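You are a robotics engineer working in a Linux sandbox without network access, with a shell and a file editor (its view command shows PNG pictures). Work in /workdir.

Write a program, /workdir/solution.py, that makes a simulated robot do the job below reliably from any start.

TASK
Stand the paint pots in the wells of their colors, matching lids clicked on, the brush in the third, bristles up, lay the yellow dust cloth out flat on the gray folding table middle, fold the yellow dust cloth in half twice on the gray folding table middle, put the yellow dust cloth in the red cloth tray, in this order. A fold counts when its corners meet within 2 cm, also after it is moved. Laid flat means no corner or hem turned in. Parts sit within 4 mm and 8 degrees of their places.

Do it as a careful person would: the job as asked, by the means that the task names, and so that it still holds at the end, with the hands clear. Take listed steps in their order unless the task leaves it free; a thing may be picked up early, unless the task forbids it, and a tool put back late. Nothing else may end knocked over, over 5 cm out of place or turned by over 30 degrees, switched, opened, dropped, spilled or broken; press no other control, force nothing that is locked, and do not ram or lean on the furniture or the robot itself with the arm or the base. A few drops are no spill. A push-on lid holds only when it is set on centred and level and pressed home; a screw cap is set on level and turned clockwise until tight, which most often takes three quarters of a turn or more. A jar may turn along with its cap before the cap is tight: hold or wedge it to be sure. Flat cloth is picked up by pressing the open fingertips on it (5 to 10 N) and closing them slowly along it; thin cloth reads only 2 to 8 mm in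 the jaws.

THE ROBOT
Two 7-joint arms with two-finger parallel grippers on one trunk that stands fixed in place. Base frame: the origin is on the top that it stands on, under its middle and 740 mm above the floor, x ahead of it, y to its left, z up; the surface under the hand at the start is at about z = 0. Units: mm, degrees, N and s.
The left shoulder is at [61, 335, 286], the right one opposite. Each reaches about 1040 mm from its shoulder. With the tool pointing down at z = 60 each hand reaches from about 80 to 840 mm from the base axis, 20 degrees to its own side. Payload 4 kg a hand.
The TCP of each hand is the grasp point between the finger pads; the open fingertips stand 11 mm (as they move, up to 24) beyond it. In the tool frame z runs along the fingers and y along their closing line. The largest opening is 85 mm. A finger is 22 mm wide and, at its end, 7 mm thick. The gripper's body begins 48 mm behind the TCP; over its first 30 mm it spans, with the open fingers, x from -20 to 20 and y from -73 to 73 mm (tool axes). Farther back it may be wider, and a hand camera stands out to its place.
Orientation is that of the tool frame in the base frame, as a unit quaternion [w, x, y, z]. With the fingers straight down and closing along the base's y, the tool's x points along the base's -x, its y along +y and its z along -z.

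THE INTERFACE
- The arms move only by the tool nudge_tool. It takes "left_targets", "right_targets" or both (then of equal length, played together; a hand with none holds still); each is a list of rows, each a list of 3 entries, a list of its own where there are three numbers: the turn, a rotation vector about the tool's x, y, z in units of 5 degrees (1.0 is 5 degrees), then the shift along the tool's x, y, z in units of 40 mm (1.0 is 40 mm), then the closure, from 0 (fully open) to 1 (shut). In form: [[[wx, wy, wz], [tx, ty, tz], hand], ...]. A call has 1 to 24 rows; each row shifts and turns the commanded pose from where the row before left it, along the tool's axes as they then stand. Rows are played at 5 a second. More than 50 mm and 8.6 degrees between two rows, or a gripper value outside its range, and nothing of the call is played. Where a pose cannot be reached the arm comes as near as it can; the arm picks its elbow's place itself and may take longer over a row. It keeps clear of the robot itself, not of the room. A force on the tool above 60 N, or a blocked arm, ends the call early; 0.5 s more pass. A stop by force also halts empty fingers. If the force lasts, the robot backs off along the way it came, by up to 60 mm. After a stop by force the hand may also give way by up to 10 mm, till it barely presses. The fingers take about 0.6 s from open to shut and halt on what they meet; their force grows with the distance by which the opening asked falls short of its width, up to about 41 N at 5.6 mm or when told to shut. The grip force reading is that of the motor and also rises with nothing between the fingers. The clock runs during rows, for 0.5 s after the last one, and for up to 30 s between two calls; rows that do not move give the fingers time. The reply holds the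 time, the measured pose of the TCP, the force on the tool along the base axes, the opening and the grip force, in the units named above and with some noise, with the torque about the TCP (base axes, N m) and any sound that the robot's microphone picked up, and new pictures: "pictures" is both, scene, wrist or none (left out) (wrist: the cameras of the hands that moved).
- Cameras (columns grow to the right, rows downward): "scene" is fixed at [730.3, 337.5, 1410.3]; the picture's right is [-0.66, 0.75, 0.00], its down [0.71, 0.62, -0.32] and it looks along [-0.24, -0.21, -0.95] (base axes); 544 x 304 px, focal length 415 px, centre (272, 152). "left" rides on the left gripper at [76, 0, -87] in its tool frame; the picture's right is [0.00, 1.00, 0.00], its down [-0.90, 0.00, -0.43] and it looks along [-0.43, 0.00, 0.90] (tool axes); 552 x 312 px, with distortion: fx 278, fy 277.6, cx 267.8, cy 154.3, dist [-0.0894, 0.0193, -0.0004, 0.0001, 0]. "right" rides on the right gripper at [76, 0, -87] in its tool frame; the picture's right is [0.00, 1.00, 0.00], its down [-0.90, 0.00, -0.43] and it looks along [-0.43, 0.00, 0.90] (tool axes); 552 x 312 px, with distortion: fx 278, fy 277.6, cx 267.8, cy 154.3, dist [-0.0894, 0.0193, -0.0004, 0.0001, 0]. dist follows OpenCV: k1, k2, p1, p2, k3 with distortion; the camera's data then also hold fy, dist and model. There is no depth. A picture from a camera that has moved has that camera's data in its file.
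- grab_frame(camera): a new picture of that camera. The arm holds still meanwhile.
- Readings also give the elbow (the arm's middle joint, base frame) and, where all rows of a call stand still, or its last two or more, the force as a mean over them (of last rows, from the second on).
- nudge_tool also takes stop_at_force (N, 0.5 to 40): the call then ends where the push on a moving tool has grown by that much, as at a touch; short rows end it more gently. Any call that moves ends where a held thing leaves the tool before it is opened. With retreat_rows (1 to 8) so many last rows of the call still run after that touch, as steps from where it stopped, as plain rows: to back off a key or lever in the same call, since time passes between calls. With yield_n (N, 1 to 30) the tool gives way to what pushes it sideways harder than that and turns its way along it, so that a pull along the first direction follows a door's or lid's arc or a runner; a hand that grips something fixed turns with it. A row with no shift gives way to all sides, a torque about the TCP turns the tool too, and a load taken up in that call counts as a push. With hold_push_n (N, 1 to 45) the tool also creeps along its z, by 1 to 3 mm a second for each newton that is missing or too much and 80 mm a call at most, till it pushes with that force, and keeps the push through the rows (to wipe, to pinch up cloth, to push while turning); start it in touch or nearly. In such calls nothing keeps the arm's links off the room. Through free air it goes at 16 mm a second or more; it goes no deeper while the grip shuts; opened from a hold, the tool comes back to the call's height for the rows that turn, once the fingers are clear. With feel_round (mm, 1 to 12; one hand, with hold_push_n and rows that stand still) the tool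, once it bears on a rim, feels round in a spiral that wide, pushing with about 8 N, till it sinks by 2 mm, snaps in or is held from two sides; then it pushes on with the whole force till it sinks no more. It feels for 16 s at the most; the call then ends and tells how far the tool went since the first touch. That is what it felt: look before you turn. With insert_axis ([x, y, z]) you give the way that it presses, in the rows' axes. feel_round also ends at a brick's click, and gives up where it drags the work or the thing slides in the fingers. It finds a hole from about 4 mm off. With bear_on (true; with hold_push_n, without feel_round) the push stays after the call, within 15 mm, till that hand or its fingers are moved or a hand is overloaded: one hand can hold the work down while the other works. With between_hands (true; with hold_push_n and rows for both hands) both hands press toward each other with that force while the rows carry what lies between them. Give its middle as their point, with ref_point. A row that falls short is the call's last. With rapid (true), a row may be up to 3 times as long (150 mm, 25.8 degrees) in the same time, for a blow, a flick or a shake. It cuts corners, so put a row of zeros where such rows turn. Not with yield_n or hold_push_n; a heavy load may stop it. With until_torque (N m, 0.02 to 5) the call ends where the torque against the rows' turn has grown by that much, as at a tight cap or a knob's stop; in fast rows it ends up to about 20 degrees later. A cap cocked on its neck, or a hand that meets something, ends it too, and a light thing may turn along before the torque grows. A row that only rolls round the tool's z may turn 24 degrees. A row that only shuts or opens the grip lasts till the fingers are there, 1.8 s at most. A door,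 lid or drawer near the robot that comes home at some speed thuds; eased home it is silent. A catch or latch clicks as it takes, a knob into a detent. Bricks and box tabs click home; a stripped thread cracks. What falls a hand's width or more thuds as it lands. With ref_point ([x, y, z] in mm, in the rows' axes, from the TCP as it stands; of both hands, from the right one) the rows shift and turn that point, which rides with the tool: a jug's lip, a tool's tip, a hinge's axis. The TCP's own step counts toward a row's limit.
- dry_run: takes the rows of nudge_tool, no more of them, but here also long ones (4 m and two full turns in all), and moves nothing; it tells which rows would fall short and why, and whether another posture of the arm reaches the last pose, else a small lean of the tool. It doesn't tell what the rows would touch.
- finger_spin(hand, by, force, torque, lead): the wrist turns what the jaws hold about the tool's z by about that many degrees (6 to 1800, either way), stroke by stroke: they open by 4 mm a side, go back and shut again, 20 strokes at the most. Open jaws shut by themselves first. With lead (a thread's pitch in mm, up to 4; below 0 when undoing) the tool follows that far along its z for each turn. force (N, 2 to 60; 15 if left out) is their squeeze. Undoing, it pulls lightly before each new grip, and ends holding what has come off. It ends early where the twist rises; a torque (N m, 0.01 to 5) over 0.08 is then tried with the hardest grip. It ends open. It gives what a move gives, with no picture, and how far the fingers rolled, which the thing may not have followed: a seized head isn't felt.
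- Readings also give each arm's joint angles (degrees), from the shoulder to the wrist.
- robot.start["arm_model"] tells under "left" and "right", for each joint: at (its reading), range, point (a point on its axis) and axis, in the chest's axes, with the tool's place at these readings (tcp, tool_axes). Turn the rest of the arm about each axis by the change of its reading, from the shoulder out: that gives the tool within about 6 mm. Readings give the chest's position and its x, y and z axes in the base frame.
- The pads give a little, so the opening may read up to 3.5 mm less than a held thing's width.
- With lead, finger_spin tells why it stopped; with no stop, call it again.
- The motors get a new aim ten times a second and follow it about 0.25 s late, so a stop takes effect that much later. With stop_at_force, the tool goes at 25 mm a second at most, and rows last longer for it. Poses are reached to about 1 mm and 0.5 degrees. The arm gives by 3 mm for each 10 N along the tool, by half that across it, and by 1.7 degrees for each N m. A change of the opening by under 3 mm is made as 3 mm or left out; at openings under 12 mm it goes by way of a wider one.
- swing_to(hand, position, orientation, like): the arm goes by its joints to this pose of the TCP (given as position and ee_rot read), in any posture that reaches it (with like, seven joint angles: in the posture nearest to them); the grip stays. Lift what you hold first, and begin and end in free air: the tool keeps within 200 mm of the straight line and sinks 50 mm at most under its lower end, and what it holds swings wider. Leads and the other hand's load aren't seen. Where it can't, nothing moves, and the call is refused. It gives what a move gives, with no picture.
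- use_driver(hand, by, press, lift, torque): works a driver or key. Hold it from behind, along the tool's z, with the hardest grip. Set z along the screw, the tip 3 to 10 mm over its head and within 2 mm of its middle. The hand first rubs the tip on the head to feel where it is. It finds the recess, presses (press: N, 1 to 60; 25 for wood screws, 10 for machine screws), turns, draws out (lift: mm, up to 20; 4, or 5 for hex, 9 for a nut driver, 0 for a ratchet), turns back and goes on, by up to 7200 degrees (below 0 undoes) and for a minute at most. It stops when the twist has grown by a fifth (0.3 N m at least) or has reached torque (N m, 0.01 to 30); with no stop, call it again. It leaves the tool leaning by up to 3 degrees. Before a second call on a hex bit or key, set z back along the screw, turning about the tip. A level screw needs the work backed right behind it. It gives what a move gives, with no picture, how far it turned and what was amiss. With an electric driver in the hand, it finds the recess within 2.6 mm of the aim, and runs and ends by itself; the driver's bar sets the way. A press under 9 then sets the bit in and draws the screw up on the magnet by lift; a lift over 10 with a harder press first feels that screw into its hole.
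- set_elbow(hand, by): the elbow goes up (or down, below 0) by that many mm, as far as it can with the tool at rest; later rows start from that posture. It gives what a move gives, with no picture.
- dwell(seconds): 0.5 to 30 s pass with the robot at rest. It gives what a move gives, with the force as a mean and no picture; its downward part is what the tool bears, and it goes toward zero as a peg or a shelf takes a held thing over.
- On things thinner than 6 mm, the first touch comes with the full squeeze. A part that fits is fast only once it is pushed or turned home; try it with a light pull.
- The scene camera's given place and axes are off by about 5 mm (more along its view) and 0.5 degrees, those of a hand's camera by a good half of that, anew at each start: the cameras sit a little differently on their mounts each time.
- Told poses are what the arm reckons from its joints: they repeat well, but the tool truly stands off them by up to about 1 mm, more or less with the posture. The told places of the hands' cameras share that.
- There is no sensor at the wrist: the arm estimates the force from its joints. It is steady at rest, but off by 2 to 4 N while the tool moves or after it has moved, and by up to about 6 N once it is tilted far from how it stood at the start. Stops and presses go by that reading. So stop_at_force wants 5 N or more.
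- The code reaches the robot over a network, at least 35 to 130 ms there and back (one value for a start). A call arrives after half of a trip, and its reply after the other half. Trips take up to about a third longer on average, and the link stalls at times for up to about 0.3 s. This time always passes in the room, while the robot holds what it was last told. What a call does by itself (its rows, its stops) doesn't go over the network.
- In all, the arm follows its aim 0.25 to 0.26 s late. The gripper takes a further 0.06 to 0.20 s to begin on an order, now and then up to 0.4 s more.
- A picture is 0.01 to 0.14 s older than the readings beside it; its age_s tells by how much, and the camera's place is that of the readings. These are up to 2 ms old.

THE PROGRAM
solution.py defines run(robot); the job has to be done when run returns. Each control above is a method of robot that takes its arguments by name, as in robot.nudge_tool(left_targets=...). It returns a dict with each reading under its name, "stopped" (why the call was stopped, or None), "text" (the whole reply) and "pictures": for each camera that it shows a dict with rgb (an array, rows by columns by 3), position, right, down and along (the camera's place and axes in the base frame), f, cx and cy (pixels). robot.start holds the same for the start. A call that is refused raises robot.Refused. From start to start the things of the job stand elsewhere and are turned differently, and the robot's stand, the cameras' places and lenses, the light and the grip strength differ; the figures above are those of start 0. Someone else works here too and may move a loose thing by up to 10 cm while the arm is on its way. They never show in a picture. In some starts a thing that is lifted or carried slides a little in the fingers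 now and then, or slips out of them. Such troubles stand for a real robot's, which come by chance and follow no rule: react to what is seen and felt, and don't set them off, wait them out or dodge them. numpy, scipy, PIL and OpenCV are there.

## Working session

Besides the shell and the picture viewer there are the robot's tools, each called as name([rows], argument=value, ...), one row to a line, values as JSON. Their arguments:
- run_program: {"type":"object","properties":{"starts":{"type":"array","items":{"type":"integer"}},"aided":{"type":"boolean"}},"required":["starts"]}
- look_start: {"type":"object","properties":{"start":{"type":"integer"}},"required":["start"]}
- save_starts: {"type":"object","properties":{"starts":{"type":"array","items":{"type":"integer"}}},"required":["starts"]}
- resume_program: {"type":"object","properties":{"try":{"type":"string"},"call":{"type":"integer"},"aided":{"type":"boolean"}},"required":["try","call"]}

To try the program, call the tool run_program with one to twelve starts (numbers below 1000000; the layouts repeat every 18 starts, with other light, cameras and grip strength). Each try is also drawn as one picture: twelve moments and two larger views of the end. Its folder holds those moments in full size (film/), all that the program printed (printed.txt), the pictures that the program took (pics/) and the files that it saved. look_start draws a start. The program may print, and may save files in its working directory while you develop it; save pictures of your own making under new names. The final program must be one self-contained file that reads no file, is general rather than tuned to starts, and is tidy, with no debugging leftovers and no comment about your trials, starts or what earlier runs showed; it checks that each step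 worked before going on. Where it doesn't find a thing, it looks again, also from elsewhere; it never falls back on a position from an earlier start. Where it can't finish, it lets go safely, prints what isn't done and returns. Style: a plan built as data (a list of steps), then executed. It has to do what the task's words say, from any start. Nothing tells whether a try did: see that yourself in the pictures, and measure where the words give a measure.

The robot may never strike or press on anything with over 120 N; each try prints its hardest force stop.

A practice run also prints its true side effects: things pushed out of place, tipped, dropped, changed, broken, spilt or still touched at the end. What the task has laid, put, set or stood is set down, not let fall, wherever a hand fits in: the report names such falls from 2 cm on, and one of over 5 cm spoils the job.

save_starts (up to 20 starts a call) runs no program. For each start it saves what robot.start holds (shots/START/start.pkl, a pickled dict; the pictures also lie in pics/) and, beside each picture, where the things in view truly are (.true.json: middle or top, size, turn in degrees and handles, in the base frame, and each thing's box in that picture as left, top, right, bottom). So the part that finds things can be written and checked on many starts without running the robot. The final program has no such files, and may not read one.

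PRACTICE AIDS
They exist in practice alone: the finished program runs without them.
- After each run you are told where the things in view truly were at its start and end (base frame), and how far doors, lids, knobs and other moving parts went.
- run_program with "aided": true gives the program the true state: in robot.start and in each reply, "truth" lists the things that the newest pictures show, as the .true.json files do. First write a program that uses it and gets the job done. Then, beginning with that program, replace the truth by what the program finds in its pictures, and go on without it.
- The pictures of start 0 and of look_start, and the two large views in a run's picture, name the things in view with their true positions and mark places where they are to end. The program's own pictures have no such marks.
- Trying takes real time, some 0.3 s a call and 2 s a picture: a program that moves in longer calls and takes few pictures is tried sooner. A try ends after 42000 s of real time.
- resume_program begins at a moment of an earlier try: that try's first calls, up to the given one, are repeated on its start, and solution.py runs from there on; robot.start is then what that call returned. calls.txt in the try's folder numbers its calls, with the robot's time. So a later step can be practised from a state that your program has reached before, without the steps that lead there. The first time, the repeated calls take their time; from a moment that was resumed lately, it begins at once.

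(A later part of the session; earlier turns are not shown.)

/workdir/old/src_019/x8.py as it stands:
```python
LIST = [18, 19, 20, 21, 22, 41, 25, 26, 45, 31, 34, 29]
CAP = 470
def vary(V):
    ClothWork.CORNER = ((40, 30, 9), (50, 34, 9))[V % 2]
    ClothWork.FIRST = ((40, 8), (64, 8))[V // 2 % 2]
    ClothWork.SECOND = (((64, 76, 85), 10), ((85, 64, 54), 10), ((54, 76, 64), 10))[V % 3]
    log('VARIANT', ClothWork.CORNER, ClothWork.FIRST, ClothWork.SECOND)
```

```bash
cd /workdir && cat build.sh && wc -l src/*.py && cat src/x8.py && cat src/dev2.py && cat src/dev.py
```

```text
#!/bin/bash
# usage: build.sh [extra files...]
cd /workdir; cat src/[a-z]_*.py "$@" > solution.py; python3 -c "import ast;ast.parse(open('solution.py').read())"
   254 src/a_core.py
   346 src/b_plan.py
   183 src/c_sight.py
   280 src/d_things.py
    58 src/dev.py
    72 src/dev2.py
   375 src/e_parts.py
   135 src/f_sheet.py
   341 src/g_cloth.py
   258 src/h_work.py
    63 src/i_main.py
    94 src/x1.py
   126 src/x10.py
    83 src/x11.py
    77 src/x2.py
   127 src/x3.py
    85 src/x4.py
   135 src/x5.py
   183 src/x6.py
    17 src/x7.py
     5 src/x8.py
   127 src/x9.py
  3424 total
LIST = [36, 37, 38, 39, 40, 59, 43, 44, 63, 50, 52, 53]
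CAP = 760
def vary(V):
    Lay.OVER, Lay.SLANT = ((28, -4), (28, -8), (23, -4))[V % 3]
    log('VARIANT', Lay.OVER, Lay.SLANT)
class Cap(BaseException): pass
_run, _take = run, Body.take
def _capped(self, reply):
    r = _take(self, reply)
    if reply['clock'] > CAP: raise Cap()
    return r
Body.take = _capped
LAY = {}
def cloth_line(tag):
    c = SHOTS[-1]['truth'].get('yellow dust cloth')
    if not c: return f'{tag} no truth'
    C = np.array(c['own_corners']); d = lambda i, j: int(round(np.linalg.norm(C[i] - C[j])))
    D = {f'{i}{j}': d(i, j) for i, j in ((0, 3), (1, 2), (0, 1), (2, 3), (0, 2), (1, 3))}
    if max(D.values()) < 90:
        ds = f'SPREAD {max(D.values())}'
        if len(LAY.get('order', ())) == 4:
            R = C[LAY['order']]; C = R; ds += f" T{LAY['top']}"
            if 'frame' in LAY: X = ((R[:, :2] - R[1, :2]) @ LAY['frame']).round().astype(int); ds += f' OB,IT,OT-IB {X[[0, 2, 3]].tolist()}'.replace(', ', ',')
    else: ds = ' '.join(f'{k}:{v}' for k, v in D.items() if (v < 70 or min(D.values()) >= 70) and (c['lies_open'] < .8 or k not in ('02', '13')))
    return f"{tag} n{len(SHOTS) - 1} open {c['lies_open']} top {c['top_z']:.0f} z {str(C[:, 2].astype(int).tolist()).replace(' ', '')} {ds}"
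def watch(cls, name, shoot=None, show=None, before=None):
    f = getattr(cls, name)
    def g(self, *a, **k):
        if before: before(self, *a)
        r = f(self, *a, **k)
        cams = shoot(self, *a) if shoot else ()
        for cam in cams:
            self.body.robot.tag = name; self.body.robot.grab_frame(camera=cam)
        log('EV', round(self.body.reply['clock']), name, show(self, r, *a) if show else '', cloth_line('|') if cams or name == 'see' else '')
        return r
    setattr(cls, name, g)
def _sheet(self, s, *a):
    size = CLOTH if s.area > 60000 or a[0] > 400 else HALF if s.area > 34000 else QUARTER; l, w = s.flaws(size)
    return f"{'' if s.whole else 'PART '}share {s.area / np.prod(size):.2f} sides {l:.0f} worst {w:.0f}"
def _at(grips):
    c = last('yellow dust cloth'); C = np.array(c['own_corners'])[:, :2] if c else np.zeros((4, 2))
    return ' '.join(f'{np.argmin(d)}@{d.min():.0f}' for g in grips for d in [np.linalg.norm(C - g.xy, axis=1)])
def _before(self, fl, force):
    h = fl.hold; c = last('yellow dust cloth'); LAY['at'] = _at(h.grips) if isinstance(h, Lay) else ''
    if not isinstance(h, Lay) and c:
        C = np.array(c['own_corners'])[:, :2]; k = fl.part(0)[0]; u = heading(fl.course - (k[5, 3] - k[0, 3])); back = [i for i in range(4) if (C[i] - C.mean(0)) @ u < 0]
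        if force == 8: LAY['top'] = back
        else:
            top = LAY['top']; LAY['order'] = [i for t, b in ((1, 0), (0, 0), (0, 1), (1, 1)) for i in range(4) if (i in top) == t and (i in back) == b]
            u = heading(fl.course); toward = unit(tip_of(fl.part(0)[1][-1])[:2] - tip_of(k[-1])[:2]); LAY['frame'] = np.c_[u, toward]
_both = lambda s, fl, *a: [h.side for h in fl.keys]
_open = lambda s, r, fl, *a: str([h.opening for h in fl.keys])
watch(ClothWork, 'see', show=_sheet)
watch(ClothHandler, 'pinch', _both, before=_before, show=lambda s, r, fl, f: f'{r} {"".join(h.side[0] for h in fl.keys)} o{fl.hold.grips[0].opening:.0f} {LAY["at"]} span {fl.hold.span:.0f} cost {fl.cost:.0f} at {fl.shape.mean(0).round().astype(int)} c{fl.course:.0f}')
_hang = ClothHandler.hang
def _hung(self, fl):
    _hang(self, fl)
    if self.body.reply['stopped']: log('EV taut at', round(apart(*[tip_of(h.pose) for h in fl.keys])), self.body.reply['stopped'][:40])
ClothHandler.hang = _hung
watch(ClothHandler, 'glide', lambda s, fl: _both(s, fl)[:1], show=_open)
watch(ClothHandler, 'put_back')
watch(ClothHandler, 'pat')
watch(ClothHandler, 'drag', before=lambda *a: LAY.pop('frame', 0))
_out = Body.play_out
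def _outed(self, path):
    r = _out(self, path); who = _who(2)
    if who.startswith('stow'):
        for h in path.hands: self.robot.tag = 'in ' + who.split('<')[0]; self.robot.grab_frame(camera=h.side)
        log('EV', who.split('<')[0], [h.opening for h in path.hands], 'LEFT' if r else '', cloth_line('|'))
    elif r: log('EV left the tool', who)
    return r
Body.play_out = _outed
def run(robot):
    vary(LIST.index(START) if START in LIST else 0)
    try: _run(spied(robot))
    except Cap: log('EV CAP'); _print('CAP')
    except Exception: log('CRASH', traceback.format_exc()); _print('CRASH')

# ---------------------------------------------------------------- DEV
import pickle, time, os, sys, traceback
np.set_printoptions(precision=1, suppress=True, linewidth=200)
_play, _swing = Body.play, Body.swing
START = int(os.getcwd().split('start')[-1].split('_')[0]) if 'start' in os.getcwd().split('/')[-1] else -1
def log(*a):
    with open('log.txt', 'a') as f: _print(*a, file=f)
_print = print
def print(*a):
    log('PRINT', *a); _print(*a)
def _state(self, h, want):
    log('    ', h.side[0], ' '.join(f'{v:.1f}' for v in h.pose), '| err', ' '.join(f'{v:.1f}' for v in (h.pose - want)[:4]), '| F', ' '.join(f'{v:.1f}' for v in h.force), '| q', *np.degrees(h.joints).round().astype(int))
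def _text(self):
    extra = [l for l in self.reply['text'].split('\n') if not l.startswith(('left', 'right', 'chest', 'clock', 'stopped', 'stops so'))]
    if extra: log('     TEXT', extra)
def _who(n=2):
    f, names = sys._getframe(n), []
    while f and len(names) < 3: names.append(f.f_code.co_name); f = f.f_back
    return '<'.join(names)
def _logged(self, path, **o):
    t = time.time(); want = dict(zip(path.hands, path.ends()))
    r = _play(self, path, **o)
    log(f"[{self.reply['clock']:.1f}] {_who()} rows {len(path.rows[path.hands[0]])-1} real {time.time()-t:.0f} {o or ''} {(r or '')[:110]}")
    for h in path.hands: _state(self, h, want[h])
    _text(self)
    return r
def _swung(self, hand, goal):
    t = time.time(); r = _swing(self, hand, goal)
    log(f"[{self.reply['clock']:.1f}] SWING real {time.time()-t:.0f} {r or ''}"); _state(self, hand, goal); _text(self)
    return r
_arrived = Body.arrived
def _elbowed(self, goals):
    q = {h: h.joints.copy() for h in goals}; t = self.reply['clock']; r = _arrived(self, goals)
    if t != self.reply['clock'] or not r: log(f"[{self.reply['clock']:.1f}] ELBOW", '' if r else 'ASTRAY', *[f'{h.side} {np.degrees(q[h]).round()} -> {np.degrees(h.joints).round()}' for h in goals])
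    return r
Body.play, Body.swing, Body.arrived = _logged, _swung, _elbowed
SHOTS = []
class Spy:
    """keeps every picture with the truth beside it"""
    def __init__(self, robot): self.r = robot; self.scene = None; self.tag = ''
    def __getattr__(self, n): return getattr(self.r, n)
    def grab_frame(self, camera):
        r = self.r.grab_frame(camera=camera); T = {t['name']: t for t in r.get('truth', [])}; sc = self.scene
        sh = dict(n=len(SHOTS), tag=self.tag or _who(3), camera=camera, pic=r['pictures'][camera], truth=T, opening={h.side: h.opening for h in sc.body.hands}, poses={h.side: h.pose.copy() for h in sc.body.hands},
                  mount=sc.mount.copy(), gray=sc.gray, pose=sc.hand.pose.copy(), clock=sc.body.reply['clock'])
        SHOTS.append(dict(truth=T, tag=sh['tag'])); self.tag = ''
        with open('shots.pk', 'ab') as f: pickle.dump(sh, f)
        c = T.get('yellow dust cloth')
        log('SHOT', sh['n'], sh['tag'], *(('CLOTH', np.array(c['own_corners']).astype(int).tolist(), 'open', c['lies_open'], 'top', c['top_z']) if c else ()))
        return r
def spied(robot):
    spy = Spy(robot); init = Scene.__init__
    def __init__(self, body): init(self, body); spy.scene = self
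    Scene.__init__ = __init__
    return spy
def last(name):
    return next((s['truth'][name] for s in SHOTS[::-1] if name in s['truth']), None)
```

```bash
cd /workdir && cat src/h_work.py src/i_main.py
```

```text
# ---------------------------------------------------------------- the steps with the cloth
# A folded cloth's outline is kept in one order. Folded once: an open corner, the two ends of the crease, the other open
# corner. Folded twice: the second crease's open end, the cloth's centre, the first crease's ends, the corners that meet.

HALF, QUARTER = np.array([274.0, 167.0]), np.array([168.0, 139.0])


def ordered(quad, like):
    """The corners of a four-sided figure in the order of those of a like one."""
    orders = [np.roll(quad[::step], shift, 0) for step in (1, -1) for shift in range(4)]
    return min(orders, key=lambda order: ((order - order.mean(0) - like + like.mean(0)) ** 2).sum())


class ClothWork:
    """Spreading, folding and stowing the cloth; each step ends with a look at what it has done."""
    BIAS = (-3.0, 0.0)
    SECOND_LEAN = (-12, -24, -34, -38, -38, -38, -38)
    OVERHANG, FACE_LEAN, TRAY_LEAN = 34.0, 70.0, 25.0

    def __init__(self, scene):
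        self.scene, self.body, self.handler = scene, scene.body, ClothHandler(scene)
        self.near, self.corners, self.first_fold = None, None, None
        self.loose = None                                   # where the top layer of a folded cloth can be taken
        self.misses = 0
        self.random = np.random.default_rng(0)

    def see(self, height, corners=None, z=2.0):
        """The cloth from above, whole if it can be had; it is sought all over the table if need be."""
        body, scene, yaw = self.body, self.scene, 0.0
        if corners is not None:
            self.near, yaw = corners.mean(0), np.clip(wrap(box_round(corners)[1] + 90, 180), -60, 60)
        if rows_between(body.right.aim, body.rest_pose(body.right)) > 0.5:
            body.travel({body.right: body.rest_pose(body.right)})
        spots, sheet = [spot[0] for spot in SURVEY + FURTHER], None
        for attempt in range(len(spots)):
            view = scene.look(self.near, height, yaw, ahead=0.17 * height)
            try:
                sheet = Sheet(view, self.near, z=z)
            except Trouble:
                self.near, height = np.array(spots[attempt], float), 500
                continue
            self.near = sheet.centre
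            if sheet.whole or attempt >= 3:
                return sheet
            height, yaw = min(height + 50, 560), (yaw, 30, -30)[attempt]
        raise Trouble("the cloth was not found")

    # ------------------------------------------------------------ spreading

    @staticmethod
    def corner_grip(corner, side):
        """The pinch near a corner that closes along its first or its second side."""
        along, turn = corner.sides[side], (1, -1)[side]
        angle = np.clip((corner.sides[1] - corner.sides[0]) % 360, 30, 90)
        depth = 30 + 12 / math.tan(math.radians(angle))
        return Grip(corner.xy + heading(along) * depth + heading(along + 90 * turn) * 12, along, 40, 15, slant=45 * turn)

    def edge_hold(self, grips, span, body):
        """The hold by two points of the cloth's edge. The wider they are apart, the less hangs below them."""
        length = min(np.prod(CLOTH) / (span + 29), CLOTH[0] + 10)
        return Lay(grips, span, length - 49, 30, max(span + 27, CLOTH[1] - 30), body, nearest=230,
                   then=lambda flight: [self.first_hold(flight.shape)])

    def corner_holds(self, sheet, luck):
        """Ways to hang the cloth by a hem or by one corner, each with its promise, the most promising first."""
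        holds = []
        for (worth, a, b, length), sides in itertools.product(sheet.hems(), ((1, 0), (0, 0), (1, 1))):
            grips, askew = [self.corner_grip(a, sides[0]), self.corner_grip(b, sides[1])], sides != (1, 0)
            holds.append((worth * 0.45 ** askew, self.edge_hold(grips, length - 29 - 18 * askew, bearing(b.xy - a.xy) + 90)))
        for corner, side in itertools.product(sheet.corners()[:6], (0, 1)):
            grip = self.corner_grip(corner, side)
            holds.append((0.005 + 0.03 * corner.trust,
                          Lay([grip], 0, math.hypot(*CLOTH) - 45, 30, 200, grip.heading + grip.slant, stray=3, nearest=280)))
        if sheet.folded and self.loose is not None:
            holds = [(worth / (1 + (apart(np.mean([grip.xy for grip in hold.grips], 0), self.loose) / 45) ** 4), hold)
                     for worth, hold in holds]
        return sorted(((worth * self.random.uniform(luck, 1), hold) for worth, hold in holds), key=lambda pair: -pair[0])

    def spread(self, sheet, luck):
        """Lifts the cloth and lays it down anew; gives its corners as they are meant to lie, or None."""
        handler, least, flight = self.handler, math.inf, None
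        for worth, hold in self.corner_holds(sheet, luck):
            doubt = -25 * math.log(worth + 1e-9)
            if doubt + 8 > least:
                break
            option = handler.plan(hold)
            if option and doubt + option.cost < least:
                least, flight = doubt + option.cost, option
        if not flight:
            raise Trouble("no corner of the cloth can be reached")
        if handler.pinch(flight, 9).min() < 1.9:
            return handler.put_back(flight)
        handler.glide(flight)
        handler.set_down(flight)
        return flight.shape

    def lay_flat(self):
        scene, shape = self.scene, None
        scene.heap = []
        self.near = scene.middle + (40, -30) if self.near is None else self.near
        scene.tray.find(scene.look(scene.tray.xy, 400, -20, ahead=60))
        for attempt in range(12):
            sheet = self.see(480, shape)
            if sheet.fits(CLOTH, *((8.5, 7) if attempt < 5 else (12, 8))) and self.handler.outside(sheet.quad()) < 0.3:
                self.first_fold = self.handler.plan(self.first_hold(sheet.quad()))
                if self.first_fold and self.first_fold.cost < FORBIDDEN / 2:
                    return
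            shape = self.spread(sheet, 1.0 if attempt < 2 and (shape is not None or not attempt) else 0.3)
        raise Trouble("the cloth does not come to lie flat")

    # ------------------------------------------------------------ folding

    @staticmethod
    def middle_hold(a, b, length, opening, inset=14, **how):
        """The hold by the two ends of a line across the middle of a cloth of this length."""
        line = unit(b - a)
        grips = [Grip(xy, bearing(line) + 90, opening, upright=7) for xy in (a + line * inset, b - line * inset)]
        return Hold(grips, apart(a, b) - 2 * inset - 2, (length - opening) / 2, opening / 2 - 4, apart(a, b), **how)

    def first_hold(self, corners):
        """The hold by the middles of the long sides."""
        def second_holds(flight):
            half = flight.shape[[3, 0, 1, 2]]
            return [self.second_hold(spun(half - half.mean(0), turn) + half.mean(0) - (abs(turn) * 1.5, 0)) for turn in (0, -5, 5)]

        corners = np.roll(corners, -int(apart(corners[1], corners[2]) > apart(corners[0], corners[1])), 0)
        opening, inset = ((40, 14), (46, 17), (36, 14))[self.misses % 3]
        return self.middle_hold(corners[:2].mean(0), corners[2:].mean(0), CLOTH[0], opening, inset,
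                                lean=(-15, -34, -38), bias=self.BIAS[0], then=second_holds)

    def second_hold(self, half, opening=FULL_OPEN, inset=14):
        """The hold by the middles of the open side and of the crease."""
        def turn_to_edge(flight):
            corners = self.landed_quarter(flight)
            return (wrap(120 - bearing(corners[3] - corners[1])) / 110) ** 2

        return self.middle_hold(half[[0, 3]].mean(0), half[1:3].mean(0), CLOTH[1], opening, inset,
                                lean=self.SECOND_LEAN, bias=self.BIAS[1], after=turn_to_edge)

    @staticmethod
    def landed_quarter(flight):
        open_end = flight.part(-1)[0][0]
        first = apart(open_end, flight.shape[0]) < apart(open_end, flight.shape[1])
        return flight.shape[[0, 1, 2, 3] if first else [1, 0, 3, 2]]

    def fold_once(self):
        flight = self.first_fold
        if self.handler.pinch(flight, 8).min() < 2.2:
            self.misses += 1
            self.handler.put_back(flight)
            raise Trouble("the middles of the cloth's sides could not be taken")
        self.handler.glide(flight)
        self.handler.let_go(flight)
        self.check_half(flight.shape[[3, 0, 1, 2]])

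    def check_half(self, corners):
        sheet = self.see(360, corners)
        self.corners = ordered(sheet.quad(), corners)
        self.loose = self.corners[[0, 3]].mean(0)
        if not sheet.fits(HALF, 12, 10):
            raise Trouble("the first fold is not true")

    def press_crease(self):
        a, b = self.corners[1:3]
        line, outward = unit(b - a), unit(a + b - self.corners[0] - self.corners[3])
        self.handler.pat(np.linspace(a + line * 13, b - line * 13, 10) - outward * 7, outward)
        self.check_half(self.corners)

    def take_both_layers(self):
        """Pinches the cloth that is folded once; the jaws' readings tell whether they hold both layers."""
        for opening, inset in ((85, 14), (85, 19), (54, 15), (76, 17)):
            flight = self.handler.plan(self.second_hold(self.corners, opening, inset))
            if flight:
                held = self.handler.pinch(flight, 10)
                if held.min() > 4.4 and held.max() < 9.5:
                    return flight
                self.handler.put_back(flight)
                self.check_half(self.corners)
        raise Trouble("both layers of the cloth could not be taken")

    def fold_again(self):
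        flight = self.take_both_layers()
        self.handler.glide(flight)
        self.handler.let_go(flight)
        sheet = self.see(260, flight.shape, 3)
        self.corners = ordered(sheet.quad(), self.landed_quarter(flight))
        self.loose = self.corners[3]
        if not sheet.fits(QUARTER, 18, 14):
            raise Trouble("the second fold is not true")

    # ------------------------------------------------------------ into the tray

    def slide_to_edge(self):
        """Slides the folded cloth till the corners that meet stand out over the table's left edge."""
        edge, shape = self.scene.middle[1] + HALF_TABLE[1], self.corners - self.corners[3]
        shape = spun(shape, 120 - bearing(-shape[1]))
        for short in (14, 0, 0, 0):
            goal = shape + (400, edge + self.OVERHANG - short)
            self.handler.drag(self.corners, goal)
            quad = ordered(self.see(260, goal, 3).quad(), goal)
            self.corners = spun(shape - shape[1], bearing(quad[0] - quad[1] + quad[3] - quad[2])
                                - bearing(shape[0] - shape[1] + shape[3] - shape[2])) + quad[1]
            if abs(self.corners[3, 1] - edge - self.OVERHANG) < 4:
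                return
        raise Trouble("the cloth did not come to the table's edge")

    def tray_flight(self):
        """The hand's keys from the grip on the corners that meet, over the table and down into the tray."""
        tray, corners, hand = self.scene.tray, self.corners, self.body.left
        outward = unit(corners[3] - corners[1])
        facing, edge = bearing(outward), self.scene.middle[1] + HALF_TABLE[1]
        grip = corners[3] - outward * (corners[3, 1] - edge - 11 * abs(outward[0]) - 4) / outward[1]
        drop, slant = apart(grip, corners[1]), wrap(facing - bearing(corners[3] - corners[2]))
        ways, costs = [], []
        for turn, side, hanging, landing in itertools.product(range(4), (-90, 90), (20, 32, 44), (self.TRAY_LEAN, 16)):
            yaw = tray.yaw + 90 * turn
            course = facing + wrap(yaw + slant - facing)
            ahead, slack = heading(course), (np.roll(tray.INSIDE, turn) - QUARTER) / 2
            end = tray.xy + ahead * (drop - math.hypot(*QUARTER) / 2) \
                - spun((slack - np.minimum(20, slack)) * np.sign(heading(slant)), yaw)
            rise = ((0, 4, self.FACE_LEAN), (5, 50, self.FACE_LEAN - 15), (50, 160, 40), (110, drop + 125, 20))
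            glide = ((drop + 26, drop + 125, hanging), (drop + 26, drop + 50, hanging), (drop - 6, drop + 2, hanging),
                     (drop / 2 - 16, drop / 2 + 4, (hanging + landing) / 2), (18, 38, landing), (0, 12, landing))
            ways.append([tip_pose(grip - outward * back, z, facing + side, -outward * lean) for back, z, lean in rise]
                        + [tip_pose(end - ahead * back, z, course + side, -ahead * lean) for back, z, lean in glide])
            costs.append(abs(hanging - 30) / 20 + (self.TRAY_LEAN - landing) / 2 + turn % 2)
        costs = self.body.rate({hand: np.array(ways)}) + costs
        if costs.min() >= FORBIDDEN:
            raise Trouble("no way into the tray")
        return np.array(ways[np.argmin(costs)]), outward

    def stow(self):
        body, hand, tray = self.body, self.body.left, self.scene.tray
        tray.find(self.scene.look(tray.xy, 400, -20, ahead=60))
        self.slide_to_edge()
        keys, outward = self.tray_flight()
        beside = moved(keys[0], outward * 55, opening=70)
        body.travel({hand: moved(beside, dz=135)})
        body.play_out(Path(hand).to(beside).to(moved(keys[0], opening=70), speed=70).wait(1))
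        body.play_out(Path(hand).grip(14, 4).grip(0).wait(2))
        if hand.opening < 2.5:
            body.play_out(Path(hand).grip(70, 3).to(beside, speed=70).up(135))
            raise Trouble("the fingers missed the folded cloth")
        body.play_out(Path(hand).through([keys[1:3]], 110).through([keys[3:5]], 190).through([keys[5:6]], 120).wait(5))
        body.play_out(Path(hand).through([keys[6:8]], 130).through([keys[8:]], 80).wait(1))
        axes, loose = axes_of(hand.aim), moved(hand.aim, opening=32)
        loose[:3] += axes[:, 1] * np.sign(axes[2, 1]) * 14
        body.play_out(Path(hand).to(loose, rows=3).wait(2))
        body.play_out(Path(hand).to(loose - np.r_[axes[:, 2] * 45, np.zeros(4)], speed=70).up(90))
        inside = rectangle(tray.xy, tray.yaw, *tray.INSIDE)
        quad = self.see(280, inside, tray.FLOOR + 3).quad()
        i = int(np.argmin([apart(corner, tip_of(keys[-1])) for corner in quad]))
        outward = unit(quad[i] - quad[i - 2])
        self.handler.pat(np.array([quad[i] - outward * depth for depth in (44, 29, 14)]), outward, tray.FLOOR + 5)
        if not self.see(280, inside, tray.FLOOR + 3).fits(QUARTER, 20, 20):
            raise Trouble("the cloth does not lie folded in the tray")


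# ---------------------------------------------------------------- the job

@dataclasses.dataclass
class Step:
    """A step of the job. Where it fails, the job goes on from the step that is named, or else from the next one."""
    words: str
    action: object
    back_to: str = None
    vital: bool = False


def make_plan(scene):
    parts, cloth = PartHandler(scene), ClothWork(scene)
    flat = "lay the cloth out flat"
    return [Step("find the things", scene.survey, "find the things", vital=True),
            *[Step(words, functools.partial(parts.fit_in, name)) for words, name in (
                ("stand the cream pot in its well", "cream pot"), ("stand the green pot in its well", "green pot"),
                ("click the cream lid on", "cream lid"), ("click the green lid on", "green lid"),
                ("stand the brush in the third well", "brush"))],
            Step(flat, cloth.lay_flat, flat, vital=True),
            Step("fold the cloth in half", cloth.fold_once, flat, vital=True),
            Step("press the crease", cloth.press_crease, flat, vital=True),
            Step("fold the cloth in half again", cloth.fold_again, flat, vital=True),
            Step("put the cloth in the tray", cloth.stow, flat, vital=True)]


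def clear_away(body):
    """Lowers whatever the hands still hold, lets go and takes them up out of the way."""
    for hand in body.hands:
        with contextlib.suppress(Trouble, body.robot.Refused):
            if hand.aim[6] < 5 and hand.opening > 0.8:
                body.play(Path(hand).up(min(-1, 20 - tip_of(hand.aim)[2]), speed=25), stop_at_force=8)
            if hand.aim[6] < 40 or tip_of(hand.aim)[2] < SAFE_HEIGHT:
                body.play(Path(hand).grip(max(44, hand.aim[6]), 3).up(max(1, SAFE_HEIGHT - tip_of(hand.aim)[2])))


def execute(plan, body, repeats=7):
    """Goes through the plan; gives the steps that are not done."""
    index, undone = 0, []
    while index < len(plan):
        step = plan[index]
        try:
            step.action()
        except (Trouble, body.robot.Refused) as trouble:
            print(f"{step.words}: {trouble}")
            clear_away(body)
            if step.back_to and repeats:
                index, repeats = [other.words for other in plan].index(step.back_to), repeats - 1
                continue
            if step.vital:
                return undone + plan[index:]
            undone.append(step)
        index += 1
    return undone


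def run(robot):
    body = Body(robot)
    undone = execute(make_plan(Scene(body)), body)
    clear_away(body)
    print("not done: " + "; ".join(step.words for step in undone) if undone else "all done")
```

```bash
cd /workdir && cat src/g_cloth.py
```

```text
# ---------------------------------------------------------------- handling the cloth
# Most moves with the cloth are of one kind: pinch it, let it hang, glide it onto the table and let go.
# Held by two corners it spreads out. Held by the ends of its middle line it falls in half, corner on corner.

MIDDLE_SIZE = 400.0
ROBOT_BLOCKS = [block((0, 0), (0, 0), 50, 60), block((0, 0), (42, 0), 32, 110),
                block((61, 335), (61, 335), 54, 300), block((61, -335), (61, -335), 54, 300)]


@dataclasses.dataclass
class Grip:
    """A place to pinch: the fingers close along the heading, give or take the play in degrees."""
    xy: np.ndarray
    heading: float
    opening: float
    play: float = 0.0
    height: float = 2.0
    upright: float = 12.0       # the lean that costs one
    slant: float = None         # at a corner: from the heading to the line that halves the corner


@dataclasses.dataclass
class Hold:
    """How the cloth hangs from its grips, and how it is to lie behind them when it has landed."""
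    grips: list
    span: float                 # between the hands
    drop: float                 # from the fingertips down to the hem
    lead: float                 # of the cloth ahead of the hands
    width: float
    body: float = None          # held by an edge or a corner: the heading from there into the cloth
    lean: tuple = (0.0,)        # of the fingers, in the last keys
    bias: float = 0.0           # of the pinches, forward
    stray: float = 25.0         # the cost of landing wholly outside the table's middle
    nearest: float = 0.0        # the least x that is sought for the middle of the landed cloth
    then: object = None         # from a flight to the holds that may come next, the likeliest first
    after: object = None        # from a flight to the further cost of how it leaves the cloth

    @property
    def length(self):
        return self.drop + self.lead

    @property
    def glide(self):
        """Rows of distance ahead and height of the fingertips that lay the cloth out behind them, hem first."""
        drop = self.drop
        return np.array([(0, drop + 18), (70, drop - 22), (drop / 2 + 58, drop / 2), (drop + 14, 32), (drop + 36, 18)])


class Lay(Hold):
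    """A hold by an edge. Its glide ends straight down, so that the held hem lands ahead, and with a stroke onward."""
    OVER, SLANT = 28.0, -4.0

    @property
    def length(self):
        return self.drop + self.lead + 20

    @property
    def glide(self):
        drop, end = self.drop, self.drop + 32
        return np.vstack([super().glide[:3], (drop + 10, self.OVER + 16), (end, self.OVER), (end + self.SLANT, 5), (end + 35, 5)])


@dataclasses.dataclass
class Flight:
    """A planned move: each hand's grip and its keys from the pinch on, and how the cloth lands."""
    cost: float
    hold: Hold
    grips: dict
    keys: dict
    course: float
    shape: np.ndarray           # the landed cloth's corners, the two by the hands first

    def part(self, first, last=None):
        return [keys[first:last] for keys in self.keys.values()]


class ClothHandler:
    """Plans and makes single moves with the cloth."""

    def __init__(self, scene):
        self.scene, self.body = scene, scene.body

    # ------------------------------------------------------------ planning

    @staticmethod
    def pinch_ways(hand, grip):
        """The ways down onto a grip, with their costs."""
        ways, costs = [], []
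        for turn in (0.0, -grip.play, grip.play)[:3 if grip.play else 1]:
            for yaw in hand.yaws(grip.xy, grip.heading + 90 + turn):
                for lean in (0, -4, 4, -10, 10, -20, 20):
                    low = tip_pose(grip.xy + heading(yaw) * lean * 0.4, grip.height + abs(lean) * 0.17, yaw,
                                   heading(yaw) * lean, grip.opening)
                    ways.append([moved(low, dz=SAFE_HEIGHT), moved(low, dz=40), low])
                    costs.append((turn / 15) ** 2 + (lean / grip.upright) ** 2)
        return np.array(ways), np.array(costs)

    def pinches(self, grips, keep=3):
        """The cheapest ways to take the grips, no two alike in their wrists' turns: (cost, {hand: (grip, pose)})."""
        body, found = self.body, []
        for hands in itertools.permutations(body.hands):
            options = [self.pinch_ways(hand, grip) for hand, grip in zip(hands, grips)]
            options += [(np.array([[body.rest_pose(hands[1])] * 3]), 0.0)] * (2 - len(grips))
            trials = [Rehearsal(hand, ways, body.blocks(), steps=1) for hand, (ways, _) in zip(hands, options)]
            costs = [trial.cost + extra for trial, (_, extra) in zip(trials, options)]
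            picks = np.array(list(itertools.product(*[np.argsort(cost)[:10] for cost in costs])))
            gaps = gap_between(trials[0].balls[picks[:, 0]], COARSE_RADII, trials[1].balls[picks[:, 1]], COARSE_RADII)
            total = sum(cost[pick] for cost, pick in zip(costs, picks.T)) + 2 * squeeze(gaps.min(1), 10, 45)
            seen = []
            for i in np.argsort(total):
                lows = np.array([trial.ways[pick, -1] for trial, pick in zip(trials, picks[i])])
                if total[i] < FORBIDDEN and all(abs(lows[:, 3] - other).max() > 90 for other in seen):
                    seen.append(lows[:, 3])
                    found.append((float(total[i]), dict(zip(hands, zip(grips, lows)))))
        return sorted(found, key=lambda option: option[0])[:keep]

    def ease(self, grips):
        """The cost of taking these grips."""
        return min([FORBIDDEN] + [cost for cost, _ in self.pinches(grips, 1)])

    def outside(self, corners):
        """The share of a rectangle that lies outside the table's middle."""
        u, v = (share.reshape(-1, 1) for share in np.meshgrid(*[np.linspace(0.03, 0.97, 12)] * 2))
        points = corners[..., :1, :] + u * (corners[..., 1:2, :] - corners[..., :1, :]) \
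            + v * (corners[..., 3:, :] - corners[..., :1, :])
        return np.clip((abs(points - self.scene.middle).max(-1) - MIDDLE_SIZE / 2) / 24 + 0.5, 0, 1).mean(-1)

    def room(self, points):
        """How far these places on the table are from the robot and from all that stands there."""
        return plan_gap(points, np.array(ROBOT_BLOCKS + self.body.things())).min(-1)

    def landings(self, hold):
        """Places to land the cloth on: rows of cost, the hands' last x and y, and their course; and the cloth's corners."""
        shifts = np.array([(x, y) for x in range(-40, 161, 20) for y in range(-120, 121, 30)], float)
        centres = np.maximum(self.scene.middle, (hold.nearest, -math.inf)) + shifts
        swept = np.array([(u, v) for u in np.linspace(-hold.glide[-1, 0], hold.lead + 10, 9)
                          for v in np.linspace(-0.5, 0.5, 9) * hold.width])
        rows, corners = [], []
        for course in range(-180, 180, 15):
            ends = centres + heading(course) * (hold.length / 2 - hold.lead)
            shapes = centres[:, None] + rectangle((0, 0), course, hold.length, hold.width)
            cost = hold.stray * self.outside(shapes) + (shifts ** 2).sum(1) / 130 ** 2 \
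                + 2 * squeeze(self.room(ends[:, None] + spun(swept, course)).min(1), 4, 25)
            best = np.argsort(cost)[[0, 1, 2, 4, 7, 11, 17, 25]]
            rows.append(np.c_[cost[best], ends[best], np.full(len(best), course)]), corners.append(shapes[best])
        rows, corners = np.vstack(rows), np.vstack(corners)
        return rows[rows[:, 0] < FORBIDDEN], corners[rows[:, 0] < FORBIDDEN]

    @staticmethod
    def ways(hold, taken, ends, courses):
        """For each landing, each hand's keys from the pinch to the end of the glide, and how far the cloth turns."""
        glide, places = hold.glide, np.array([grip.xy for grip, _ in taken.values()])
        centre = places.mean(0)
        line = bearing(places[0] - places[-1]) if len(places) == 2 else hold.body + 90
        if hold.body is None:
            turns = wrap(courses - line - 90, 180)
        else:
            ahead = line + 90 + 180 * (abs(wrap(line + 90 - hold.body)) < 90)
            turns = wrap(courses - ahead)
        onward, before = (np.array([heading(angle) for angle in angles]) for angles in (courses, courses - turns))
        shares = np.r_[0, 0, 0.33, 0.67, [1] * (1 + len(glide))]
        ways = {}
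        for (hand, (grip, low)), side in zip(taken.items(), (1, -1) if len(places) == 2 else (0,)):
            half = np.array([[heading(line + turn * share) * side for share in shares] for turn in turns])
            keys = np.zeros(half.shape[:2] + (7,))
            keys[:, :, :2] = centre + (ends - onward * glide[-1, 0] - centre)[:, None] * shares[:, None] + half * hold.span / 2
            keys[:, 5:, :2] += onward[:, None] * glide[:, :1]
            keys[:, 0, :2] = grip.xy
            keys[:, :, 2] = np.r_[max(min(110.0, hold.drop / 2), tip_of(low)[2]), [hold.drop + 45] * 4, glide[:, 1]]
            twist = 0.0
            if grip.slant is not None:
                twist = wrap(bearing(-heading(line) * side - heading(ahead)) - grip.heading - grip.slant)
            keys[:, :, 3] = low[3] + turns[:, None] * shares + twist * np.r_[0, 0.5, [1] * (3 + len(glide))]
            ways[hand] = keys
        wishes = onward[:, None] * np.r_[[0] * (len(shares) - len(hold.lean)), hold.lean][:, None]
        leans = easy_leans({hand: keys[:, :, :3].reshape(-1, 3) for hand, keys in ways.items()}, wishes.reshape(-1, 2))
        for hand, (grip, low) in taken.items():
            keys = ways[hand]
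            keys[:, :, 4:6] = leans[hand].reshape(wishes.shape)
            keys[:, 0, 4:6] = (keys[:, 0, 4:6] + low[4:6]) / 2
            ways[hand] = np.concatenate([np.tile(low, (len(turns), 1, 1)), by_tips(keys)], 1)
            ways[hand][:, :2, :2] += before[:, None] * hold.bias
        return ways, turns

    def flights(self, hold):
        """The flights that can be made with a hold, the easiest first."""
        pinches = self.pinches(hold.grips)
        rows, shapes = self.landings(hold) if pinches else ((), ())
        flights = []
        for cost, taken in pinches if len(rows) else ():
            ways, turns = self.ways(hold, taken, rows[:, 1:3], rows[:, 3])
            total = cost + rows[:, 0] + (turns / 120) ** 2
            easy = np.ones(len(rows), bool)
            for hand, keys in ways.items():
                azimuth = np.degrees(np.arctan2(*(keys[:, :, 1::-1] - hand.model.shoulder[1::-1]).transpose(2, 0, 1)))
                easy &= abs(keys[:, :, 3] - azimuth).max(1) < 185
            picks = np.flatnonzero(easy)[np.argsort(total[easy])[:48]]
            strains = self.body.rate({hand: keys[picks] for hand, keys in ways.items()}) if len(picks) else ()
            flights += [(Flight(total[i] + strain, hold, {hand: grip for hand, (grip, _) in taken.items()},
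                                {hand: keys[i] for hand, keys in ways.items()}, rows[i, 3], shapes[i]), strain)
                        for i, strain in zip(picks, strains)]
        flights.sort(key=lambda pair: pair[0].cost)
        for flight, strain in flights[:3] if flights and flights[0][0].cost >= FORBIDDEN else ():
            eased, flight.keys = self.body.polish(flight.keys, np.r_[[0.02] * (len(hold.glide) + 4), 0.1, 0.3])
            flight.cost += eased - strain
        return sorted((flight for flight, _ in flights if flight.cost < FORBIDDEN), key=lambda flight: flight.cost)

    def plan(self, hold):
        """The best flight for a hold, with a view to the move that is to follow it; or None."""
        tried = []
        for flight in self.flights(hold):
            if flight.cost >= min([FORBIDDEN] + [other.cost - 0.3 for other in tried]) or len(tried) == 16:
                break
            if all(abs(flight.shape - other.shape).max() > 45 for other in tried):
                flight.cost += hold.after(flight) if hold.after else 0
                if hold.then:
                    flight.cost += min(FORBIDDEN / 2, max(self.ease(following.grips) for following in hold.then(flight)))
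                tried.append(flight)
        tried.sort(key=lambda flight: flight.cost)
        for flight in tried[:4]:
            if not hold.then or flight.cost < FORBIDDEN / 2 and self.flights(hold.then(flight)[0]):
                return flight
            flight.cost = max(flight.cost, FORBIDDEN / 2)
        return tried[0] if tried else None

    # ------------------------------------------------------------ moving

    def touch_down(self, lows, force):
        """Sets the fingertips on the cloth in these poses; a hand with none keeps out of the way."""
        body = self.body
        body.travel({hand: moved(lows[hand], dz=SAFE_HEIGHT) if hand in lows else body.rest_pose(hand) for hand in body.hands})
        body.play_out(Path(*lows).to(*[moved(low, dz=14) for low in lows.values()])
                      .to(*[moved(low, dz=1) for low in lows.values()], rows=2))
        body.play(Path(*lows).wait(4), hold_push_n=force)

    def slide_jaws(self, hands, openings, force, stroke=(0.0, 0.0)):
        """Opens or closes the fingers step by step while their tips stay pressed on the cloth."""
        path, step = Path(*hands), np.array(stroke) / len(openings)
        for opening in openings:
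            path.to(*[moved(p, step, 0.6 * (tip_reach(opening) - tip_reach(p[6])), opening) for p in path.ends()])
        self.body.play(path.wait(2) if step.any() else path, hold_push_n=force)

    def pinch(self, flight, force):
        """Pinches the cloth up and lifts it a little; gives the thickness in each of the hold's grips."""
        hands, opening = list(flight.keys), flight.hold.grips[0].opening
        self.touch_down({hand: keys[0] for hand, keys in flight.keys.items()}, force)
        self.slide_jaws(hands, [*np.linspace(opening, 14, round(opening / 16))[1:], 0.0], force)
        self.body.play_out(Path(*hands).up(28, speed=60))
        return np.array([hand.opening for hand in hands])

    def put_back(self, flight):
        """Undoes a pinch: the fingers draw the cloth flat again as they open."""
        hands, opening = list(flight.keys), flight.hold.grips[0].opening
        self.body.play_out(Path(*hands).up(-27, speed=60))
        self.body.play(Path(*hands).wait(2), hold_push_n=6)
        self.slide_jaws(hands, np.linspace(14, min(FULL_OPEN, opening + 2), round(opening / 14)), 6)
        self.body.play_out(Path(*hands).up(30, speed=90))

    def hang(self, flight):
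        """Lifts the pinched cloth and draws the hands apart; where it is taut early, the rest of the flight is narrowed."""
        hands, wide = list(flight.keys), [keys[2] for keys in flight.keys.values()]
        slack = max(0.0, flight.hold.span - apart(flight.hold.grips[0].xy, flight.hold.grips[-1].xy))
        line = unit((tip_of(wide[0]) - tip_of(wide[-1]))[:2])
        near = [[moved(p, -side * line * slack / 2)] for p, side in zip(wide, (1, -1))]
        self.body.play_out(Path(*hands).through(flight.part(1, 2), 130).through(near, 190).wait(1))
        if slack > 8 and self.body.play(Path(*hands).to(*wide, speed=14), stop_at_force=12):
            short = flight.hold.span - apart(*[tip_of(hand.pose) for hand in hands]) + 8
            first, second = flight.part(2)
            lines = (first - second)[:, :2] / np.linalg.norm((first - second)[:, :2], axis=1, keepdims=True)
            first[:, :2] -= lines * short / 2
            second[:, :2] += lines * short / 2

    def glide(self, flight):
        """Lets the pinched cloth hang, and lays it out behind the hands."""
        hands = list(flight.keys)
        self.hang(flight)
        self.body.play_out(Path(*hands).through(flight.part(2, 7), 190).wait(4))
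        self.body.play_out(Path(*hands).through(flight.part(7, 9), 150).through(flight.part(9, 11), 90))

    def let_go(self, flight):
        """Lets go of a crease and draws the fingers off it."""
        path = Path(*flight.keys).grip(36, 2).wait(1)
        self.body.play_out(path.to(*[moved(p, heading(flight.course) * 40, 30) for p in path.ends()], speed=80).up(70))

    def set_down(self, flight):
        """Lands the held hem. The fingers open, pressed on it, as they stroke onward, and so draw the pinches flat."""
        hands, landed = list(flight.keys), [moved(keys[-2], dz=np.linalg.norm(keys[-2, 4:6]) * 0.17) for keys in flight.keys.values()]
        self.body.play_out(Path(*hands).to(*landed, speed=60).wait(1))
        self.body.play(Path(*hands).wait(3), hold_push_n=7)
        self.slide_jaws(hands, np.linspace(12, 44, 5), 7, heading(flight.course) * np.diff(flight.hold.glide[-2:, 0]))
        self.body.play_out(Path(*hands).up(30, speed=90).up(70))

    def pat(self, spots, outward, height=2.0):
        """Presses a crease flat with the shut fingertips, spot after spot, with their broad side outward."""
        body, options = self.body, []
        for hand in body.hands:
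            ways, costs = [], []
            for yaw, lean, aside in itertools.product(hand.yaws(spots[0], bearing(outward) + 90), (0, -10, 10, -20, 20), (0, -5, 5)):
                lows = [tip_pose(spot, height + abs(aside) * 0.19, yaw, outward * lean + across(outward) * aside)
                        for spot in (spots[0], spots[-1])]
                ways.append([moved(lows[0], dz=SAFE_HEIGHT), *lows, moved(lows[1], dz=SAFE_HEIGHT)])
                costs.append((lean / 14) ** 2 + (aside / 4) ** 2)
            costs = body.rate({hand: np.array(ways)}) + costs
            options.append((costs.min() + (hand is body.right), hand, ways[np.argmin(costs)]))
        cost, hand, way = min(options, key=lambda option: option[0])
        if cost >= FORBIDDEN:
            for part in np.array_split(spots, 2) if len(spots) > 2 else ():
                self.pat(part, outward, height)
            return
        body.travel({other: way[0] if other is hand else body.rest_pose(other) for other in body.hands})
        path = Path(hand)
        for low in np.linspace(way[1], way[2], len(spots)):
            body.play_out(path.to(moved(low, dz=20)).to(moved(low, dz=3), speed=50))
            body.play(Path(hand).wait(5), hold_push_n=14)
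            path = Path(hand).to(moved(low, dz=20))
        body.play_out(path.up(80))

    def drag(self, corners, goal):
        """Slides a folded cloth, with the open fingertips pressed on its middle, till its corners lie at the goal."""
        hand, start, end = self.body.left, corners.mean(0), goal.mean(0)
        diagonal = bearing(corners[3] - corners[1])
        shares, ways, costs = np.linspace(0, 1, 7), [], []
        least = wrap(bearing(goal[3] - goal[1]) - diagonal)
        for bow, late, yaw, lean, whole in itertools.product((0, 0.12, -0.1, -0.2), (0.0, 0.35), hand.yaws(start, diagonal, 45),
                                                             (0, -8, 8, -16, 16), (least, least + 360)[:1 + (least < -90)]):
            places = start + np.outer(shares, end - start) + np.outer(np.sin(np.pi * shares ** 0.7), across(end - start) * bow)
            turns = whole * np.clip((shares - late) / 0.6, 0, 1)
            room = self.room(np.array([place + spun(corners - start, turn) for place, turn in zip(places, turns)]))
            ways.append([pose(place, 7 + abs(lean) * 0.17, yaw + turn, heading(yaw + turn) * lean, 80) for place, turn in zip(places, turns)])
            costs.append(abs(bow) * 8 + abs(lean) / 4 + late + abs(whole) / 90 + abs(wrap(yaw - diagonal - 90, 180)) / 20
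                         + 3 * np.minimum(squeeze(room[1:].min(), 0, 30), 20))
        ways = by_tips(ways)
        costs = self.body.rate({hand: ways}) + costs
        if costs.min() >= FORBIDDEN:
            raise Trouble("no way to slide the cloth")
        way = ways[np.argmin(costs)]
        self.touch_down({hand: way[0]}, 9)
        self.body.play(Path(hand).through([way[1:] + np.eye(7)[2] * (hand.aim[2] - way[0, 2])], 90).wait(1), hold_push_n=9)
        self.body.play_out(Path(hand).up(30, speed=80).up(70))
```

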